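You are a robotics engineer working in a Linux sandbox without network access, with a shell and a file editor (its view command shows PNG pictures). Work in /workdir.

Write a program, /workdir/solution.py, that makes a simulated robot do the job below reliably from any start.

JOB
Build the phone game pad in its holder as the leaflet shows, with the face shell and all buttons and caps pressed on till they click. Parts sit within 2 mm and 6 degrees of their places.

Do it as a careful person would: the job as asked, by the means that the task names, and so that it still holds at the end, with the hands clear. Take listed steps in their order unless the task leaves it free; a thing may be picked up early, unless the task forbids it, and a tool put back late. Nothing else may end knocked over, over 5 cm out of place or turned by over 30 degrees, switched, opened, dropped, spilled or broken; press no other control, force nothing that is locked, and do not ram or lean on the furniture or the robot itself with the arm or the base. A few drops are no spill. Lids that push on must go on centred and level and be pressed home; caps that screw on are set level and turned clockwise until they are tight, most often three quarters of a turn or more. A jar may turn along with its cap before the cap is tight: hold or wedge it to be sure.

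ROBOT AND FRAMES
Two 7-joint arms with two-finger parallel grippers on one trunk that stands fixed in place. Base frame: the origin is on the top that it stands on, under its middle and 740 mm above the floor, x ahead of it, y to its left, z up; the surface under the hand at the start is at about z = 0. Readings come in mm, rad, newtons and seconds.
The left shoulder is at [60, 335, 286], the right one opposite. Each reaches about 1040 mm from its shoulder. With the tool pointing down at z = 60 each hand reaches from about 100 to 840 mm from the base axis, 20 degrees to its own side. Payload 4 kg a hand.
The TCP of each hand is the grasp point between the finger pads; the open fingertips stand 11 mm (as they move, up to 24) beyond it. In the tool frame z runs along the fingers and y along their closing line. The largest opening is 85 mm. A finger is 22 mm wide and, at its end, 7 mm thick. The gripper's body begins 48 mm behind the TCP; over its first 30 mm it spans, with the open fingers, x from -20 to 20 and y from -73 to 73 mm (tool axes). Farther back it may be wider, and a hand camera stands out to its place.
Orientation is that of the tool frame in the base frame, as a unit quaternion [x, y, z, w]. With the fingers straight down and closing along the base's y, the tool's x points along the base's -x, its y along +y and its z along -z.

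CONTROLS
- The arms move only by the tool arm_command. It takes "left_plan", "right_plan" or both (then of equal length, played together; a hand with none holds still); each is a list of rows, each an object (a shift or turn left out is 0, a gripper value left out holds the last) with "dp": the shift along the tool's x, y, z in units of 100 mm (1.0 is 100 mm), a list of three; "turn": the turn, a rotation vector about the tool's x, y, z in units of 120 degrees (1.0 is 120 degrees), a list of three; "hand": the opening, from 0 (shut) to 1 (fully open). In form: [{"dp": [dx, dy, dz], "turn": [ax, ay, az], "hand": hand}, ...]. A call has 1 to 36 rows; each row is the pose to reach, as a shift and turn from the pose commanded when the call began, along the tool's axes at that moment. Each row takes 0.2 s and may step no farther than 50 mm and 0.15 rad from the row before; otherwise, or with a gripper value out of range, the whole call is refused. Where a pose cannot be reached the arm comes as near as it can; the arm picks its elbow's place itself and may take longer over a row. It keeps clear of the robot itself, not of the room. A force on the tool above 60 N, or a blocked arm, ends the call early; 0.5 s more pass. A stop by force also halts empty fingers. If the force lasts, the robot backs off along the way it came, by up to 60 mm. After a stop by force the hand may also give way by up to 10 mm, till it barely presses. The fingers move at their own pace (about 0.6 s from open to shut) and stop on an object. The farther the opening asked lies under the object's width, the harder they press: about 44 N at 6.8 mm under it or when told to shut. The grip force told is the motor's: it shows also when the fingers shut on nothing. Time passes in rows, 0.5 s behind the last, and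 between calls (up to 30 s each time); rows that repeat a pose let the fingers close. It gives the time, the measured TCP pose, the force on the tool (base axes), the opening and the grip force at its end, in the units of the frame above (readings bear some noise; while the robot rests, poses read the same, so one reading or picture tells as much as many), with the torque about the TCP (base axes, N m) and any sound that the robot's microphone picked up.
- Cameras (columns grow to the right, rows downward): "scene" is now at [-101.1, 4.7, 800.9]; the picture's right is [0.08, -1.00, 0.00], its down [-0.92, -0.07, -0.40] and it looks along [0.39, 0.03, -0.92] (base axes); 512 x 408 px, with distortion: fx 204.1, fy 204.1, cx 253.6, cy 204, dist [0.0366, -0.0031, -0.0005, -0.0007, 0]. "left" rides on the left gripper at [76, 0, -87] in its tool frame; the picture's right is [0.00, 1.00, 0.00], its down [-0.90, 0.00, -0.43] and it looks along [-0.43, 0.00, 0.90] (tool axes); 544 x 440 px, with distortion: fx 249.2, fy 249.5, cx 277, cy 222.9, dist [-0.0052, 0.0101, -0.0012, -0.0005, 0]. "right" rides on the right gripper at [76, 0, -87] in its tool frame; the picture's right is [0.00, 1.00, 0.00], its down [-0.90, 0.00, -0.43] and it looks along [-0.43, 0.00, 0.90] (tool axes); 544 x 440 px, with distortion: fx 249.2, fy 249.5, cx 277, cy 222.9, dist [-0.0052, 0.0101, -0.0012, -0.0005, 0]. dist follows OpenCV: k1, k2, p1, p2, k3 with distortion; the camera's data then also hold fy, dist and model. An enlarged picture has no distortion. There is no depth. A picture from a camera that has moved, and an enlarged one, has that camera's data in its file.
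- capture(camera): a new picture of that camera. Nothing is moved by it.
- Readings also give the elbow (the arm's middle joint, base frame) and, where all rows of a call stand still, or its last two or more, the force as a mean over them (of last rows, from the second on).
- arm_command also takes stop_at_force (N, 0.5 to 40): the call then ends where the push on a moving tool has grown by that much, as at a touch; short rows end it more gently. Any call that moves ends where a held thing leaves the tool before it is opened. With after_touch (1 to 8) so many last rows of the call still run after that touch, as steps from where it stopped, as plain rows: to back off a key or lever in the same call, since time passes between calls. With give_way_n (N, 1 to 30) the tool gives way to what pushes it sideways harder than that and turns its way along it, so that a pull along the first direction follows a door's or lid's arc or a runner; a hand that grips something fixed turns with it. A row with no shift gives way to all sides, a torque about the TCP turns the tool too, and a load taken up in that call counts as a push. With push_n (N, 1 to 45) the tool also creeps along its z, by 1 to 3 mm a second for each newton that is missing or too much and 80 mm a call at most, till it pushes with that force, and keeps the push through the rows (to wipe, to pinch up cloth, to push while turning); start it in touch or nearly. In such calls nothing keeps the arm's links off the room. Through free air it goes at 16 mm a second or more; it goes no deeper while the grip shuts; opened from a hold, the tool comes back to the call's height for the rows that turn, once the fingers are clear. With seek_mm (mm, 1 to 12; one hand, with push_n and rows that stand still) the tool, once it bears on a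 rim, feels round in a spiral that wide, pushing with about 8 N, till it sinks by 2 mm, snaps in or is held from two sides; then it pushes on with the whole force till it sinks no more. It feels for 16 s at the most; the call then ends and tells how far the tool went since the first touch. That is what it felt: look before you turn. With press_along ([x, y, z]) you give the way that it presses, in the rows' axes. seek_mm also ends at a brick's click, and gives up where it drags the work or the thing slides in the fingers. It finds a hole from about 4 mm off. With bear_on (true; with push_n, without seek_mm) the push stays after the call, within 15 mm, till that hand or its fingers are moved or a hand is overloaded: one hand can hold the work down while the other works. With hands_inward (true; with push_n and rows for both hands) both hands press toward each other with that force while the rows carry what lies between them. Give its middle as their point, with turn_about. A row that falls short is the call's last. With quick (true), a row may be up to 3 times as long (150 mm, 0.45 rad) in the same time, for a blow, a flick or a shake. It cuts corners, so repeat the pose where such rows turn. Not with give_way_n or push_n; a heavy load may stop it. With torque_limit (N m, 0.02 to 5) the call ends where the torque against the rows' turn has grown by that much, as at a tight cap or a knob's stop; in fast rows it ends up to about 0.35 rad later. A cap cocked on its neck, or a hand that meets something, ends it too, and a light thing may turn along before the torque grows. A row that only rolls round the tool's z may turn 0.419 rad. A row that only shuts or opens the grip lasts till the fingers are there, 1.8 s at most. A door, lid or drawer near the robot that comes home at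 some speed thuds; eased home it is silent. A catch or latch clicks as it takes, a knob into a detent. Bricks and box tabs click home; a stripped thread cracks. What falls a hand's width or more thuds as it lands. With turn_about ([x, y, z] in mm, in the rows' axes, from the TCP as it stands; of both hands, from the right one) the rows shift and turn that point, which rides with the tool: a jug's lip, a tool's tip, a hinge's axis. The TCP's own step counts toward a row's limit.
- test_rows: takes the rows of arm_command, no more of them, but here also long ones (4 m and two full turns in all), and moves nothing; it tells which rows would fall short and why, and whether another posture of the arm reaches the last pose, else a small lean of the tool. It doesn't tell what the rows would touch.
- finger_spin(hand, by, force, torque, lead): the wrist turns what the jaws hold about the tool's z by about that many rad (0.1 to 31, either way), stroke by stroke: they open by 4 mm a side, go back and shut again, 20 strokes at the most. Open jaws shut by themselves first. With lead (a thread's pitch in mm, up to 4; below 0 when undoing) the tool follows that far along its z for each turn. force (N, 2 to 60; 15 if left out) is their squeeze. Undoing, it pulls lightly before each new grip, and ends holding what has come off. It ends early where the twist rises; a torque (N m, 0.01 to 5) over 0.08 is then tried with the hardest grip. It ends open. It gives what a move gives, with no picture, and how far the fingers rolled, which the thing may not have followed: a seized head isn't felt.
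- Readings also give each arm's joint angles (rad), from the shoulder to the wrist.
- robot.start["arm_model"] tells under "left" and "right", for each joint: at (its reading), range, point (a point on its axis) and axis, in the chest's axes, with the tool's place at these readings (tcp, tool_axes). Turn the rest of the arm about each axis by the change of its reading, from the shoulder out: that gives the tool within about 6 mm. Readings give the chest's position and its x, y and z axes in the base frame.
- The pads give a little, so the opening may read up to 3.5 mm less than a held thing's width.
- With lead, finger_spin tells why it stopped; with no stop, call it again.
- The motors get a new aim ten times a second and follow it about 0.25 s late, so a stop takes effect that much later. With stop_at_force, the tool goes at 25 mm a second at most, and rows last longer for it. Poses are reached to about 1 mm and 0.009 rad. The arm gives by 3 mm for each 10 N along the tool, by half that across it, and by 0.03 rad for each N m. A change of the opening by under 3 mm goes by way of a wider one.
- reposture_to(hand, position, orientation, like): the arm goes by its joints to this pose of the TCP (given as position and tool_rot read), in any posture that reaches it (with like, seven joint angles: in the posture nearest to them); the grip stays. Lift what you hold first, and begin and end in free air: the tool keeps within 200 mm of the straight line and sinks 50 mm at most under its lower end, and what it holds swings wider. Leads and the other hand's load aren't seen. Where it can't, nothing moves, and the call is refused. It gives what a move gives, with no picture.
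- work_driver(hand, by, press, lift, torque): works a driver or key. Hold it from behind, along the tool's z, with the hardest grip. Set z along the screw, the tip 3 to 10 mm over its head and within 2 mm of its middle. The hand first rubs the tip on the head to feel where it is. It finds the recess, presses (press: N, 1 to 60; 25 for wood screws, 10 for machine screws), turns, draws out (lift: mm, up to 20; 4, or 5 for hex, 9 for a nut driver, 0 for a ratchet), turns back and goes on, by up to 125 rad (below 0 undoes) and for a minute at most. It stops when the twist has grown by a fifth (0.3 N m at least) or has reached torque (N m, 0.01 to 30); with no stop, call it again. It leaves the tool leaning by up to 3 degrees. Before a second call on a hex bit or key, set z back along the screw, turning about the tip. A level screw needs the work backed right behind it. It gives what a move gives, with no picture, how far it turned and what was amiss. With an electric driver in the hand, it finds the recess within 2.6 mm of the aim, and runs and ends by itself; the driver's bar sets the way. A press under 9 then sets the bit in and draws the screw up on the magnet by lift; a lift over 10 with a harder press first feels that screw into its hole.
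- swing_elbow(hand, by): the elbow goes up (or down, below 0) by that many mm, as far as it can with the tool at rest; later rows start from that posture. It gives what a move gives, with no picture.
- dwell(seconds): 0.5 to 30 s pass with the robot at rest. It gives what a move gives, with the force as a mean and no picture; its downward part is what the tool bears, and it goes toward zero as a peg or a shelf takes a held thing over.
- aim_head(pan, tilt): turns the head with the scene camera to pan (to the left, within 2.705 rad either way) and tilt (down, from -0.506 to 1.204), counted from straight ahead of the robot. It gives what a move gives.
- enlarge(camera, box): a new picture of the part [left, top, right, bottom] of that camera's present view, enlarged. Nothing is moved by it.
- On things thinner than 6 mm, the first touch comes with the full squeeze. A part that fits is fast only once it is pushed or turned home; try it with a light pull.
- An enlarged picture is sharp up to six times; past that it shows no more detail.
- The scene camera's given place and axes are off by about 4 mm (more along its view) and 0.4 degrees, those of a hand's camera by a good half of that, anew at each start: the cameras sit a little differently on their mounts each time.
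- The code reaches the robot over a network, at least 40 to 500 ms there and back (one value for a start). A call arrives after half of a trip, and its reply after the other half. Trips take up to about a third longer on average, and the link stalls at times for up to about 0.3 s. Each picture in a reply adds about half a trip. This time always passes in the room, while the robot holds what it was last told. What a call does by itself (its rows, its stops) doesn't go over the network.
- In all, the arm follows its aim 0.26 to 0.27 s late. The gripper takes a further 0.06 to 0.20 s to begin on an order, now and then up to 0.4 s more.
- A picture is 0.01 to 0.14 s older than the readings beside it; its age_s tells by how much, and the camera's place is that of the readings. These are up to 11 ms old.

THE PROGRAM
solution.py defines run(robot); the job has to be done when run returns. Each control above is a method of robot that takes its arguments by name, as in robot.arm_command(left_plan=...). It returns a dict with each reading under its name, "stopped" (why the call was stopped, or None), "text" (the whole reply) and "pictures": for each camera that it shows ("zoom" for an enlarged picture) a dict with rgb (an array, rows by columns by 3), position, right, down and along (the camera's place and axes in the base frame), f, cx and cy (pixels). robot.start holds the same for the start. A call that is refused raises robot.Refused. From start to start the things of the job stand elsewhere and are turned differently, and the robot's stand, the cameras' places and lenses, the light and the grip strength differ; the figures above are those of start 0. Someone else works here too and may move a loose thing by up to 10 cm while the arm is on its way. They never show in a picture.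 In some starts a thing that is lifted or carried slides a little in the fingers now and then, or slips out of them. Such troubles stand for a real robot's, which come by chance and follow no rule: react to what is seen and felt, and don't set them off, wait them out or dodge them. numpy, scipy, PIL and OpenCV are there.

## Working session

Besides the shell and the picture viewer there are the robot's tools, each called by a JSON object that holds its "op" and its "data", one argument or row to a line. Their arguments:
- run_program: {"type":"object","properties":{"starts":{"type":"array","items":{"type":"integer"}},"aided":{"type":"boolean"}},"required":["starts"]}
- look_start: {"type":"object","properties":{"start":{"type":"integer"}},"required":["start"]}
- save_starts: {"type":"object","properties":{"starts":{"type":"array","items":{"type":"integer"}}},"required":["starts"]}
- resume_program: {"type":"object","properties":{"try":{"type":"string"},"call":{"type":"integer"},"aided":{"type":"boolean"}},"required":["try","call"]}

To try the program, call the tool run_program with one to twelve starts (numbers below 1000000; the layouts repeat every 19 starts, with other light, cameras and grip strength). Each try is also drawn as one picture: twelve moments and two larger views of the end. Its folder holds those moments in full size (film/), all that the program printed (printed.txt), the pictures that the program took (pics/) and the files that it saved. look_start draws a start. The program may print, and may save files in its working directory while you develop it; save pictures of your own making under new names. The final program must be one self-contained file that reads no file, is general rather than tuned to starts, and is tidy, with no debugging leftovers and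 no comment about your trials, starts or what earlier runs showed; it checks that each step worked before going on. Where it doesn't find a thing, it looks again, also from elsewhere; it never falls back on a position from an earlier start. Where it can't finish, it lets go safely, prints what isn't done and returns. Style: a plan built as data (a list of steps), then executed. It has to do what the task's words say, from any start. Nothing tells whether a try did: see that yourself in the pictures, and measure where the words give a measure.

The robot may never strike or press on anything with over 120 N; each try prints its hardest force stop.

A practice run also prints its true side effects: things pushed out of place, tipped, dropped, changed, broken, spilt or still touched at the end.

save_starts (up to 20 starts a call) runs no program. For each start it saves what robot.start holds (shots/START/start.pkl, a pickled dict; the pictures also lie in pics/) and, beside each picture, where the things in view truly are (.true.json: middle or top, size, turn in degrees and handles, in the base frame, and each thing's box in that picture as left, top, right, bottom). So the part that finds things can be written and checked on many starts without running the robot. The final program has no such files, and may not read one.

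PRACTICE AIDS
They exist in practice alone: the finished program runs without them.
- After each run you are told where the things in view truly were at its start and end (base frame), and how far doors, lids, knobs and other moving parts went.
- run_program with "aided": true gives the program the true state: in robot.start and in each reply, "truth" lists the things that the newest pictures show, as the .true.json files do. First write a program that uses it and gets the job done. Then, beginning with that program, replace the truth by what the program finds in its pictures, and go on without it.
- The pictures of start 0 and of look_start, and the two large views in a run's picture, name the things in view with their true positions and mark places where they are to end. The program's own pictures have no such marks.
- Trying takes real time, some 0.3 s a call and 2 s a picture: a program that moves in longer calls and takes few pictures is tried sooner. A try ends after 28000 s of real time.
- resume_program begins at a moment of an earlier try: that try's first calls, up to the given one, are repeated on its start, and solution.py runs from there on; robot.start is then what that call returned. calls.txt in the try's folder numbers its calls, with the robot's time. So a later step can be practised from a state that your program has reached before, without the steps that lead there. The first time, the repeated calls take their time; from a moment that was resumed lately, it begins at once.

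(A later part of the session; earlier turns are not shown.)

```bash
cd /workdir && wc -l src/*.py && cat build.sh
```

```text
  173 src/a_head.py
  175 src/b_parts.py
  270 src/c_vision.py
  217 src/d_robot.py
  120 src/e_table.py
  224 src/f_plan.py
  297 src/g_work.py
 1476 total
#!/bin/bash
# build.sh [final]: dev/core.py always has the #D lines; solution.py has them unless "final"
cd /workdir; cat src/[a-y]_*.py > dev/core.py
if [ "$1" = final ]; then grep -v '#D$' dev/core.py | python3 -c "
import sys,re
s=sys.stdin.read(); s=re.sub(r'\n{4,}','\n\n\n',s); print(s.rstrip())" > solution.py
else cp dev/core.py solution.py; fi
```

```bash
cd /workdir && grep -v "joints allow\|mean force\|times; it has" runs/010_start0/printed.txt | cut -c1-220 | head -220
```

```text
  >> {'taken': ''}
  right calibrated [-1.54  0.51  0.8  -0.36 -1.07  2.97] [302.04  39.01] -89.97 0.12
  left calibrated [ 0.59  0.18  0.74 -0.82  0.1   0.58] [303.05  38.29] -89.93 0.10
  head [-8.47 26.97  0.92 28.58 15.96 -9.89] 0.08
  missing ['thumb cap']
  explore [145.5 501.5   5. ] ['thumb cap']
  explore [ 133.5 -470.5    5. ] ['thumb cap']
  contact rubber [309. 406.  11.] 0.00
  contact rubber [339. 463.  11.] 0.00
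  face shell [ 265. -240.    0.] 33.00
  circuit board [366. 258.  11.] -118.00
  lower shell [143. 111.   0.] 36.00
  thumb cap [ 314. -388.    0.] 0.00
  yellow button [ 355. -368.    0.] 0.00
  home button [415. -49.   0.] -39.00
  pink button [ 348. -401.    0.] 0.00
  teal button [482.  44.   0.] 0.00
  shoulder bar [ 394. -390.    0.] -8.00
  purple button [ 273. -119.    0.] 0.00
  shoulder bar [401.  88.   0.] 82.00
  stick module [490. -23.   0.] 37.00
  stick module [473. 394.   0.] -23.00
  battery [464. 548.   0.] -172.00
  rumble motor [548. 334.   0.] -35.00
  direction cross [452. -95.   0.] 26.00
  rumble motor [441. 480.   0.] -132.00
  thumb cap [ 206. -475.    0.] 0.00
--- lower shell 100.9
  grip right direct [143.47 110.82  86.19] 35.53 opening 70 hold [ 0.    0.   21.19  0.    0.    0.  ]
  recognise lower shell [np.float32(-0.37), np.float32(0.47)]
  inspect 10 lower shell [147.48 112.54   0.  ] -144.08 moved 4.36 share 0.85
  grip right direct [147.48 112.54  86.19] 35.92 opening 70 hold [ 0.    0.   21.19 -0.   -0.   -3.14]
  recognise lower shell [np.float32(0.56), np.float32(-0.42)]
  inspect 11 lower shell [147.7  112.46   0.  ] -144.07 moved 0.24 share 0.86
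  at grip [-0.39  0.53 -0.71 -0.14  0.07  0.04] [-0.8  1.  -0.6]
  shut 59.90 25.4 [-0.4 -0.8 -0.1] [-0.68  0.08 -0.81  0.36 -0.   -0.07]
  in hand 12 [-0.51 -0.53  0.   -0.   -0.   -0.14] share 0.78 width 59.90
  in hand 13 [-0.71  0.23 -0.    0.   -0.    0.15] share 0.78 width 59.90
  over seat [ 0.76 -0.44 -7.7   0.08 -0.08  0.19]
  >> stopped stopped in row 8 (right hand): the force on the tool changed by as much as was asked; the commanded pose now lies on the row's line, as far along as t
  in seat True [-0.04  0.46  0.1   0.24 -0.08  0.19] [-0.8  0.9  0.9]
  placed 14 [ 0.54  0.21  0.    0.    0.   -0.2 ] 0.83
--- battery 144.1
  grip left direct [464.38 547.99  91.43] 7.50 opening 37.70 hold [ 0.    0.   26.43 -0.   -0.   -3.14]
  recognise battery [np.float32(0.89), np.float32(0.85)]
  inspect 15 battery [462.75 546.4    0.  ] -171.92 moved 2.28 share 0.89
  at grip [-0.72  0.4  -0.67 -0.1  -0.24  0.17] [ 0.9 -0.5  0.1]
  shut 28.20 25.9 [-0.2  0.   0. ] [-0.62  0.41 -0.97 -0.1  -0.24 -0.29]
  in hand 16 [-0.46 -0.36  0.    0.    0.   -0.56] share 0.66 width 28.20
  in hand 17 [-0.83  1.43  0.   -0.    0.   -0.45] share 0.74 width 28.20
  over seat [-0.32  0.14 -6.   -0.   -0.16  0.35]
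  >> stopped stopped in row 5 (left hand): the force on the tool changed by as much as was asked; the commanded pose now lies on the row's line, as far along as th
  in seat True [ 0.38 -0.16 -1.5  -0.   -0.16  0.35] [-0.7 -0.5  1.1]
  placed 18 [-0.24  0.44  0.    0.    0.   -0.02] 0.89
--- rumble motor 192.5
  grip left direct [548.07 333.52  92.  ] 55.38 opening 22 hold [ 0.    0.   27.    0.    0.    1.57]
  recognise rumble motor [np.float32(0.91), np.float32(0.66)]
  inspect 19 rumble motor [542.17 331.14   0.  ] -36.49 moved 6.37 share 0.91
  grip left direct [542.17 331.14  92.  ] 53.51 opening 22 hold [ 0.    0.   27.    0.    0.    1.57]
  recognise rumble motor [np.float32(0.88), np.float32(0.75)]
  inspect 20 rumble motor [542.26 331.18   0.  ] -36.19 moved 0.10 share 0.88
  at grip [-0.4   0.1  -0.2  -0.31  0.1   0.06] [-1.4  0.2 -0.3]
  shut 11.80 26.4 [-0.5  0.2 -0.3] [-0.4   0.1  -0.3  -0.31  0.1   0.06]
  in hand 21 [-0.16  1.4   0.    0.   -0.   -1.4 ] share 0.92 width 11.80
  in hand 22 [ 0.26  0.07 -0.    0.   -0.   -0.31] share 0.86 width 11.80
  over seat [-0.38 -0.25 -5.6  -0.23 -0.23 -0.48]
  >> stopped stopped in row 6 (left hand): the force on the tool changed by as much as was asked; the commanded pose now lies on the row's line, as far along as th
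  in seat True [-0.68 -0.15 -0.4   0.34  0.34  0.09] [-0.5  0.   1.3]
  placed 23 [-0.1   0.54  0.    0.    0.   -1.69] 0.73
--- rumble motor 239.7
  grip left direct [440.6  479.66  92.  ] -41.54 opening 22 hold [ 0.    0.   27.    0.    0.    1.57]
  recognise rumble motor [np.float32(0.88), np.float32(0.76)]
  inspect 24 rumble motor [438.55 478.09   0.  ] -131.09 moved 2.58 share 0.88
  at grip [-0.34 -0.77 -0.2   0.17 -0.19 -0.23] [1.  0.3 0. ]
  shut 12.00 26.2 [ 0.1 -0.7 -0.6] [-0.19 -0.9  -0.2   0.17 -0.19 -0.23]
  in hand 25 [ 0.41 -1.08  0.   -0.   -0.    1.33] share 0.91 width 12.00
  in hand 26 [ 0.57 -0.32  0.   -0.   -0.    1.13] share 0.81 width 12.00
  over seat [ 0.13 -0.05 -4.8  -0.46  0.    0.09]
  >> stopped stopped in row 4 (left hand): the force on the tool changed by as much as was asked; the commanded pose now lies on the row's line, as far along as th
  in seat True [ 0.63 -0.05 -2.4  -0.46  0.    0.09] [-1.5  0.4 -0.2]
  placed 27 [ 0.12 -0.09  0.    0.    0.   -3.62] 0.76
--- circuit board 277.8
  grip left direct [366.32 258.29  94.8 ] 61.58 opening 65 hold [ 0.    0.   18.8  -0.   -0.   -3.14]
  recognise circuit board [np.float32(0.38), np.float32(0.27)]
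  recognise circuit board [np.float32(0.9), np.float32(0.49)]
  inspect 28 circuit board [366.94 258.36  11.  ] -118.77 moved 0.62 share 0.90
  at grip [ 0.1  -0.32 -0.1   0.1   0.06 -0.11] [-0.1  0.1 -0.2]
  shut 54.90 25.9 [-0.4  1.2  1. ] [ 0.05 -0.41 -0.2   0.1   0.06 -0.11]
  in hand 29 [-0.97  0.61 -0.    0.    0.   -0.13] share 0.88 width 54.90
  in hand 30 [-0.84  1.09  0.   -0.   -0.   -0.04] share 0.82 width 54.90
  over seat [-0.8   0.04 -8.   -0.32  0.    0.02]
  >> stopped stopped in row 5 (left hand): the force on the tool changed by as much as was asked; the commanded pose now lies on the row's line, as far along as th
  in seat True [-0.5   0.54 -5.9  -0.16  0.    0.02] [ 0.3 -0.4  0.8]
  placed 31 [1.95 1.62 0.   0.   0.   0.06] 0.47
--- contact rubber 311.6
  grip left direct [303.65 407.66 100.46] 165.00 opening 43 hold [-5.8  -1.55 24.46 -0.   -0.   -2.88]
  recognise contact rubber [np.float32(0.49)]
  recognise contact rubber [np.float32(0.99)]
  inspect 32 contact rubber [310.73 406.68  11.  ] 0.00 moved 1.40 share 0.99
  at grip [ 0.91 -0.59 -0.54  0.    0.    0.17] [ 0.2  0.2 -0.5]
  shut 32.10 20.9 [0.  1.1 0.3] [ 0.93 -0.49 -0.54  0.    0.    0.17]
  in hand 33 [-0.79  0.62  0.    0.   -0.    0.  ] share 0.80 width 32.10
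  in hand 34 [-0.44  1.41  0.    0.   -0.   -0.  ] share 0.82 width 32.10
  over seat [-0.33  0.64 -7.3   0.04 -0.32 -0.34]
  >> stopped stopped in row 7 (left hand): the force on the tool changed by as much as was asked; the commanded pose now lies on the row's line, as far along as th
  in seat True [-0.65 -0.48  0.   -0.09  0.07 -0.25] [ 0.  -0.1 -0.6]
  placed 35 [0.26 0.87 0.   0.   0.   0.  ] 0.98
--- contact rubber 352.4
  grip left direct [344.44 459.93 100.46] 150.00 opening 43 hold [ 5.8  -1.55 24.46  0.    0.    2.88]
  recognise contact rubber [np.float32(0.52)]
  recognise contact rubber [np.float32(0.96)]
  inspect 36 contact rubber [340.75 463.31  11.  ] 0.00 moved 1.54 share 0.96
  at grip [ 0.61 -0.82 -0.34  0.22 -0.06 -0.34] [-0.2  0.1 -0.5]
  shut 32.70 25.6 [-0.6 -0.6 -0.7] [ 0.49 -0.64 -0.44  0.22 -0.06 -0.34]
  in hand 37 [-0.41  1.05  0.    0.   -0.   -0.  ] share 0.89 width 32.70
  in hand 38 [ 1.21  1.2   0.    0.   -0.    0.  ] share 0.87 width 32.70
  over seat [ 1.   -0.39 -6.6   0.16 -0.02  0.07]
  >> stopped stopped in row 7 (left hand): the force on the tool changed by as much as was asked; the commanded pose now lies on the row's line, as far along as th
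  in seat True [-0.96  0.04 -0.    0.16 -0.02  0.14] [-0.1  0.   0.7]
  placed 39 [0.17 1.14 0.   0.   0.   0.  ] 0.98
--- stick module 393.9
  grip right direct [491.83 -24.95  92.3 ] 127.50 opening 26 hold [ 3.    0.   27.3  -0.   -0.   -3.14]
  recognise stick module [np.float32(0.99)]
  inspect 40 stick module [484.74 -20.35   0.  ] 35.55 moved 5.71 share 0.99
  at grip [-0.12  0.67 -1.   -0.05  0.15  0.22] [0.3 0.2 0.5]
  shut 16.00 27.6 [0.1 0.1 0.2] [ 0.1   0.71 -1.   -0.05  0.15  0.22]
  in hand 41 [-0.41  0.54 -0.   -0.    0.   -1.48] share 0.90 width 16.00
  in hand 42 [ 0.02  0.34 -0.   -0.    0.   -0.89] share 0.97 width 16.00
  over seat [-0.52 -0.49 -5.2   0.08 -0.08  0.15]
  >> stopped stopped in row 5 (right hand): the force on the tool changed by as much as was asked; the commanded pose now lies on the row's line, as far along as t
  in seat True [ 0.59  0.71 -0.7   0.08 -0.08  0.15] [-0.1 -0.4  0.8]
  placed 43 [-0.49  0.9   0.    0.    0.    1.38] 0.97
--- stick module 438.1
  grip left direct [470.63 395.48  92.3 ] -22.50 opening 26 hold [-3.   0.  27.3  0.   0.   0. ]
  recognise stick module [np.float32(0.94)]
  inspect 44 stick module [469.97 392.19   0.  ] -25.15 moved 4.04 share 0.94
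  at grip [-0.34  0.35  1.3   0.09 -0.14  0.03] [ 0.7  0.9 -0.5]
  shut 15.90 25.4 [-0.3 -1.2  0.3] [-0.46 -0.15  1.   -0.11  0.02  0.14]
  in hand 45 [-0.38 -0.75  0.    0.   -0.   -0.37] share 0.96 width 15.90
  >> {'stopped (left hand)': 'the held thing left the tool; the commanded pose is now the measured one'}
  >> stopped stopped (left hand): the held thing left the tool; the commanded pose is now the measured one
Traceback (most recent call last):
  File "solution.py", line 1471, in run
    worker.build(step)
    ~~~~~~~~~~~~^^^^^^
  File "solution.py", line 1460, in build
    return self.insert(step)
           ~~~~~~~~~~~^^^^^^
  File "solution.py", line 1422, in insert
    self.travel(arm, drawn_back(tool, 40))
    ~~~~~~~~~~~^^^^^^^^^^^^^^^^^^^^^^^^^^^
  File "solution.py", line 1197, in travel
    self.drive(arm, target)
    ~~~~~~~~~~^^^^^^^^^^^^^
  File "solution.py", line 1208, in drive
    arm.swing(route[-1], target)
    ~~~~~~~~~^^^^^^^^^^^^^^^^^^^
  File "solution.py", line 782, in swing
    raise Trouble('the %s arm stopped: %s' % (self.side, reply['stopped']))
<run_path>.Trouble: the left arm stopped: stopped (left hand): the held thing left the tool; the commanded pose is now the measured one
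```

```bash
cd /workdir && cat src/a_head.py src/b_parts.py
```

```text
"""Builds the phone game pad in its holder, step by step as the leaflet shows.

Lengths are in mm and angles in rad; poses are 4 x 4 matrices in the base frame.
A part's frame has its origin in the middle of its underside. In the built pad, x runs
toward the play buttons and y away from the thumb sticks.
"""
from collections import Counter, namedtuple
from copy import copy
from dataclasses import dataclass, field
from functools import lru_cache
from itertools import product

import cv2
import numpy as np
from scipy import ndimage
from scipy.spatial.transform import Rotation

PI = np.pi
np.set_printoptions(suppress=True, precision=2, linewidth=160)  #D
RECORD = []  #D


def log(*words):  #D
    print(' ', *[('%.2f' % w) if isinstance(w, (float, np.floating)) else w for w in words], flush=True)  #D


class Trouble(Exception):
    """Something did not go as it should."""


# ---------------------------------------------------------------- geometry

def pose(x=0.0, y=0.0, z=0.0, yaw=0.0):
    c, s = np.cos(yaw), np.sin(yaw)
    return np.array([[c, -s, 0, x], [s, c, 0, y], [0, 0, 1, z], [0, 0, 0, 1.0]])


def twist(v):
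    """The pose made of the shift v[:3] and the rotation vector v[3:]."""
    m = np.eye(4)
    m[:3, 3] = v[:3]
    m[:3, :3] = cv2.Rodrigues(np.array(v[3:6], float))[0]
    return m


def untwist(m):
    return np.r_[m[:3, 3], Rotation.from_matrix(m[:3, :3]).as_rotvec()]


def inv(m):
    return np.linalg.inv(m)


def carry(m, points):
    return np.asarray(points, float) @ m[:3, :3].T + m[:3, 3]


def yaw_of(m):
    return np.arctan2(m[1, 0], m[0, 0])


def wrap(angle, period=2 * PI):
    return (angle + period / 2) % period - period / 2


def norm(v):
    return np.linalg.norm(v, axis=-1)


def apart(a, b):
    """The level distance of two poses."""
    return norm(a[:2, 3] - b[:2, 3])


def rounded(length, width, radius=0.0, x=0.0, y=0.0):
    """The outline of a rectangle with round corners, anticlockwise."""
    points = []
    for k, (sx, sy) in enumerate(((1, 1), (-1, 1), (-1, -1), (1, -1))):
        for a in np.linspace(0, PI / 2, 7 if radius > 1.5 else 2) + k * PI / 2:
            points.append((x + sx * (length / 2 - radius) + radius * np.cos(a),
                           y + sy * (width / 2 - radius) + radius * np.sin(a)))
    points = np.array(points)
    return points[norm(points - np.roll(points, 1, 0)) > 1e-6]


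def circle(radius, x=0.0, y=0.0, corners=24):
    a = np.arange(corners) * 2 * PI / corners
    return np.c_[x + radius * np.cos(a), y + radius * np.sin(a)]


class Prism:
    """A solid over a convex outline, from one height to another."""

    def __init__(self, outline, low, high):
        self.outline, self.low, self.high = outline, low, high
        side = np.roll(outline, -1, 0) - outline
        out = np.c_[side[:, 1], -side[:, 0], np.zeros(len(side))] / norm(side)[:, None]
        self.normals = np.r_[out, [[0, 0, 1], [0, 0, -1]]]
        self.offsets = np.r_[(out[:, :2] * outline).sum(1), high, -low]
        self.corners = np.array([(*p, z) for z in (low, high) for p in outline])
        self.bounds = self.corners.min(0), self.corners.max(0)

    def at(self, place):
        """The same solid, moved to a pose."""
        moved = copy(self)
        moved.normals = self.normals @ place[:3, :3].T
        moved.offsets = self.offsets + moved.normals @ place[:3, 3]
        moved.corners = carry(place, self.corners)
        moved.bounds = moved.corners.min(0), moved.corners.max(0)
        return moved

    def distance(self, points):
        """About how far the points lie outside."""
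        d = points @ self.normals.T - self.offsets
        side, end = d[..., :-2].max(-1), d[..., -2:].max(-1)
        return np.where((side > 0) & (end > 0), np.hypot(side, end), np.maximum(side, end))

    def hides(self, points, eye, margin=-0.15):
        """Whether the solid, grown by the margin, stands between the points and the eye."""
        depth = self.offsets + margin - points @ self.normals.T
        rate = (eye - points) @ self.normals.T
        t = depth / np.where(np.abs(rate) < 1e-9, 1e-9, rate)
        enter = np.where(rate < -1e-9, t, 0).max(1)
        leave = np.where(rate >= -1e-9, t, 1).min(1)
        return enter < leave


def box(x0, x1, y0, y1, z0, z1):
    return Prism(np.array([(x0, y0), (x1, y0), (x1, y1), (x0, y1)], float), z0, z1)


def rod(a, b, radius, beyond=0.0):
    """A round bar from a to b that reaches a little beyond both."""
    a, b = np.array(a, float), np.array(b, float)
    along = (b - a) / norm(b - a)
    side = np.cross(along, np.eye(3)[np.abs(along).argmin()])
    side /= norm(side)
    place = np.eye(4)
    place[:3] = np.c_[side, np.cross(along, side), along, a]
    return Prism(circle(radius * 1.02, corners=12), -beyond, norm(b - a) + beyond).at(place)


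def clearance(points, solids, enough):
    """The least distance of the points from the solids, up to as much as is enough."""
    low, high = points.min(0) - enough, points.max(0) + enough
    near = [s for s in solids if (s.bounds[0] < high).all() and (s.bounds[1] > low).all()]
    return min([enough] + [s.distance(points).min() for s in near])


def rim(outline, z, facing=0, closed=True, gap=1.5):
    """Sample points along an edge, as rows of place (3), direction (3) and facing (1).

    Facing 1 marks an edge that is seen only from outside the outline, -1 only from inside.
    """
    ends = np.r_[outline, outline[:1]] if closed else np.asarray(outline, float)
    way = np.r_[0, np.cumsum(norm(np.diff(ends, axis=0)))]
    count = max(int(way[-1] / gap), 2)
    s = (np.arange(count) + 0.5) * way[-1] / count
    k = np.searchsorted(way, s) - 1
    along = (ends[k + 1] - ends[k]) / (way[k + 1] - way[k])[:, None]
    place = ends[k] + along * (s - way[k])[:, None]
    return np.c_[place, np.full(count, z), along, np.zeros(count), np.full(count, facing)]


def line(x0, y0, x1, y1, z, facing=0, gap=1.5):
    return rim([(x0, y0), (x1, y1)], z, facing, False, gap)


def mirrored(edge):
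    """The edge with its three mirror images about the x and y axes."""
    return np.vstack([edge * [sx, sy, 1, sy, sx, 1, 1] for sx in (1, -1) for sy in (1, -1)])


# ---------------------------------------------------------------- the parts

# A tint is a colour against the mat's, in logarithms: brightness, then red and blue less green.
WHITE, SILVER, GREY = (0.48, 0.10, 0.05), (0.31, 0.09, 0.07), (-0.07, 0.09, 0.11)
SLATE, BLACK, GREEN = (-0.40, 0.10, 0.11), (-0.68, 0.11, 0.08), (-0.27, -0.50, -0.27)
ORANGE, BRASS, RED = (-0.05, 0.63, -0.65), (-0.15, 0.32, -0.75), (-0.65, 1.10, 0.0)
BLUE, GOLD = (0.40, -0.15, 0.15), (0.30, 0.28, -1.25)


@dataclass(eq=False)
class Shape:
    """A kind of thing: what it looks like and how the fingers can take it."""
    name: str
    body: Prism                   # a solid that encloses it
    solids: list                  # what stands up from it, hiding edges or barring fingers
    edges: list
    patches: list                 # tints, each with points that have it; the main one first
    period: float = 2 * PI        # the turn that maps it on itself; 0 if it is round
    spans: tuple = ()             # turns of the hand with the width between the fingers; the best first
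    tip: float = 0.0              # the height of the fingertips over its underside in a grip
    rest: float = 0.0             # the height of the stand that it comes on
    even: tuple = ()              # sets of points that look even only if it lies the right way round

    def __post_init__(self):
        self.groups = self.edges  #D
        self.edges = np.vstack(self.edges)
        self.height, self.radius = self.body.high, norm(self.body.outline).max()
        self.large = self.radius > 50


def spots(outline, z):
    return np.c_[outline, np.full(len(outline), z)]


def block(name, length, width, radius, height, tint, tip):
    body = Prism(rounded(length, width, radius), 0, height)
    gap = np.clip(length / 25, 0.5, 1)
    edges = [rim(body.outline, height - 0.4, 0, gap=gap), rim(body.outline, 0.5, 1, gap=gap)]
    return Shape(name, body, [body], edges, [(tint, spots(body.outline[::2] * 0.5, height))],
                 PI if length > width else 0, ((0, width), (PI / 2, length)), tip)


def holder_shape():
    plate = rounded(200, 110, 7)
    walls = [Prism(rounded(45, 4.7, 0, x, y), 12, 17.6) for x in (-52.7, 52.7) for y in (-32.9, 32.9)]
    walls += [Prism(rounded(4.7, 61, 0, x, 0), 12, 17.6) for x in (-72.9, 72.9)]
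    edges = [rim(plate, 12, -1, gap=4),
             *[mirrored(line(74, 35.3, 31, 35.3, z, facing)) for z, facing in ((17.6, -1), (12, 1))],
             *[mirrored(line(75.25, 0, 75.25, 34, z, facing)) for z, facing in ((17.6, -1), (12, 1))]]
    patches = [(SLATE, spots(rounded(176, 88, 9), 12)), (ORANGE, mirrored(line(35, 33, 70, 33, 17, gap=8))[:, :3])]
    return Shape('holder', Prism(plate, 0, 12), walls, edges, patches, PI)


def lower_shape():
    outline = rounded(139.6, 59.6, 19.8)
    posts = [Prism(circle(3, x, y), 2, 12) for x in (-29, 29) for y in (-22, 22)]
    pins = [Prism(circle(2.1, x, -22), 12, 17.5) for x in (-29, 29)]
    edges = [rim(outline, 10.4, -1, gap=2.5), rim(rounded(140, 60, 20), 0.3, 1, gap=2.5),
             rim(rounded(136, 56, 18), 2, -1, gap=2.5),
             mirrored(line(21.4, 0, 21.4, 14, 2, -1)), mirrored(line(22.9, 0, 22.9, 15, 4.4, -1)),
             mirrored(line(21, 14.4, 12, 14.4, 2, -1)), mirrored(line(22, 15.9, 12, 15.9, 4.4, -1)),
             mirrored(line(50, 12.4, 39, 12.4, 2, -1)), mirrored(line(52, 13.9, 37, 13.9, 4.4, -1)),
             np.vstack([rim(p.outline, 12, 0, gap=1) for p in posts])]
    tops = [spots(np.r_[circle(1, x, 22), circle(2, x, 22)], 12) for x in (-29, 29)]
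    return Shape('lower shell', Prism(outline, 0, 12), posts + pins, edges, [(GREY, spots(rounded(116, 16, 8), 2))],
                 spans=((0, 60),), tip=2.5, even=tops)


def board_shape():
    outline = rounded(135, 55, 18)
    switches = [Prism(rounded(13.5, 5.5, 0, x, y), 1.6, 6.6) for x, y in ((-34, 22.5), (0, 14), (34, 22.5))]
    brackets = [Prism(rounded(19.8, 19.8, 0, x, -12), 1.6, 4.2) for x in (-16.3, 16.3)]
    edges = [rim(outline, 1.5, -1, gap=2.5), rim(outline, 0, 1, gap=2.5),
             *[rim(s.outline, 6.6, 0, gap=1) for s in switches],
             *[rim(circle(2.6, x, -22), 1.6, 0, gap=1) for x in (-29, 29)],
             *[rim(circle(2.4, x, -2), 4, 0, gap=1) for x in (-46, 46)]]
    return Shape('circuit board', Prism(outline, 0, 6.6), switches + brackets, edges,
                 [(GREEN, spots(rounded(126, 44, 16), 1.6))], spans=((0, 55),), tip=-1.0, rest=11)


def face_shape():
    holes = [rounded(23.2, 7.2, 2.5, -34, 22.4), rounded(23.2, 7.2, 2.5, 34, 22.4), rounded(14.8, 8.8, 4.3, 0, 13.9),
             circle(6, -16.4, -12), circle(6, 16.4, -12), circle(6.4, -45.8, -2)]
    buttons = [(34.4, -2), (46, 9.6), (57.6, -2), (46, -13.6)]
    outline = rounded(140, 60, 20)
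    edges = [rim(outline, 16, 0, gap=2.5), *[rim(h, 15.8, 1) for h in holes], *[rim(h, 13.4, -1) for h in holes],
             *[rim(circle(7.1, *b), 16.4) for b in buttons]]
    patches = [(WHITE, spots([(x, 4) for x in range(-30, 21, 5)] + [(x, -25) for x in range(-45, 46, 15)], 16))]
    return Shape('face shell', Prism(outline, 0, 16.4), [], edges, patches, spans=((0, 60),), tip=5.0)


def battery_shape():
    shape = block('battery', 41.7, 27.7, 2, 8, WHITE, 2.8)
    shape.patches.append((GOLD, spots([(-18.3, y) for y in (-8, 0, 8)], 8)))
    shape.period = 2 * PI
    return shape


def motor_shape():
    base, clamp = Prism(rounded(12, 24, 0.8), 0, 2.5), Prism(rounded(12, 8, 0.8, 0, -4), 0, 9.7)
    edges = [rim(base.outline, 0.4, 1, gap=0.7), rim(base.outline, 2.2, -1, gap=0.7), rim(clamp.outline, 9.4, gap=0.7)]
    patches = [(BLACK, spots(rounded(7, 4, 1, 0, -4), 9.7)), (BRASS, spots(rounded(4, 2, 0.5, 0, 8), 8))]
    return Shape('rumble motor', Prism(base.outline, 0, 9.7), [base, clamp, Prism(rounded(8, 22.5), 2.5, 9)],
                 edges, patches, spans=((PI / 2, 12), (0, 24)), tip=3.2)


def stick_shape():
    cube = Prism(rounded(15.7, 15.7, 0.6), 0, 8)
    edges = [rim(cube.outline, 7.8, gap=0.7), rim(cube.outline, 0.4, 1, gap=0.7), rim(circle(5.5), 8, gap=0.7)]
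    patches = [(SILVER, spots(rounded(12.5, 12.5, 0.8), 8)), (ORANGE, spots(circle(3.8, corners=8), 8))]
    return Shape('stick module', Prism(cube.outline, 0, 16), [cube, Prism(circle(2), 8, 16)], edges, patches,
                 PI / 2, ((0, 16),), 3.5)


def rubber_shape():
    body = Prism(circle(16.5, corners=48), 0, 5)
    edges = [rim(body.outline, 5, gap=1), rim(body.outline, 0, 1, gap=1), rim(circle(2.7), 5, gap=0.7)]
    return Shape('contact rubber', body, [body], edges, [(BLUE, spots(circle(10, corners=8), 5))],
                 0, ((0, 33),), 1.3, rest=11)


def cap_shape():
    disc = Prism(circle(9, corners=48), 7, 14.6)
    edges = [rim(disc.outline, 14.2, -1, gap=0.7), rim(disc.outline, 7, 1, gap=0.7)]
    return Shape('thumb cap', Prism(circle(9), 0, 14.6), [disc], edges, [(BLACK, spots(circle(6, corners=8), 14.6))],
                 0, ((0, 18),), 8.5)


def cross_shape():
    arms = [Prism(rounded(25, 8, 1), 9, 14.6), Prism(rounded(8, 25, 1), 9, 14.6)]
    edges = np.vstack([rim(arm.outline, z, facing, gap=0.7) for arm in arms for z, facing in ((14.35, -1), (9, 1))])
    return Shape('direction cross', Prism(circle(13), 0, 14.6), arms, [edges[np.abs(edges[:, :2]).max(1) > 4.5]],
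                 [(BLACK, spots(circle(9, corners=4), 14.6))], PI / 2, ((0, 25),), 9.8)


HOLDER, LOWER, BOARD, FACE, BATTERY = holder_shape(), lower_shape(), board_shape(), face_shape(), battery_shape()
MOTOR, STICK, RUBBER, CAP, CROSS = motor_shape(), stick_shape(), rubber_shape(), cap_shape(), cross_shape()
BAR = block('shoulder bar', 22, 6, 2, 12, ORANGE, 7.0)
HOME = block('home button', 14, 8, 3.9, 11, RED, 6.0)
TEAL = block('teal button', 10, 10, 5, 12, (0.13, -0.85, 0.03), 7.0)
PURPLE = block('purple button', 10, 10, 5, 12, (-0.48, 0.54, 0.80), 7.0)
YELLOW = block('yellow button', 10, 10, 5, 12, GOLD, 7.0)
PINK = block('pink button', 10, 10, 5, 12, (0.0, 0.52, 0.27), 7.0)


# ---------------------------------------------------------------- the plan

# A part goes to its seat in the frame of the part that it goes onto. It starts to fit in at the
# given depth over the seat, the fingers let go of it at the given height, and it may have to click.
Step = namedtuple('Step', 'shape onto seat depth let_go clicks', defaults=(0.0, False))

PLAN = [
    Step(LOWER, HOLDER, pose(0, 0, 12), 6),
    Step(BATTERY, LOWER, pose(0, 0, 2), 3),
    Step(MOTOR, LOWER, pose(-44.5, 0, 2), 3),
    Step(MOTOR, LOWER, pose(44.5, 0, 2), 3),
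    Step(BOARD, LOWER, pose(0, 0, 12), 6),
    Step(RUBBER, BOARD, pose(-46, -2, 1.6), 5),
    Step(RUBBER, BOARD, pose(46, -2, 1.6), 5),
    Step(STICK, BOARD, pose(-16.3, -12, 1.6), 3),
    Step(STICK, BOARD, pose(16.3, -12, 1.6), 3),
    Step(FACE, LOWER, pose(0, 0, 10.4), 11, 0.0, True),
    Step(HOME, FACE, pose(0, 13.9, 8.2), 8.5, 2.8, True),
    Step(BAR, FACE, pose(-34, 22.4, 8.2), 8.5, 1.8, True),
    Step(BAR, FACE, pose(34, 22.4, 8.2), 8.5, 1.8, True),
    Step(PURPLE, FACE, pose(46, 9.6, 8.2), 8.5, 1.8, True),
    Step(TEAL, FACE, pose(34.4, -2, 8.2), 8.5, 1.8, True),
    Step(PINK, FACE, pose(46, -13.6, 8.2), 8.5, 1.8, True),
    Step(YELLOW, FACE, pose(57.6, -2, 8.2), 8.5, 1.8, True),
    Step(CROSS, FACE, pose(-45.8, -2, 8.2), 8.5, 0.0, True),
    Step(CAP, FACE, pose(-16.35, -12, 11.2), 8.5, 0.0, True),
    Step(CAP, FACE, pose(16.35, -12, 11.2), 8.5, 0.0, True),
]
```

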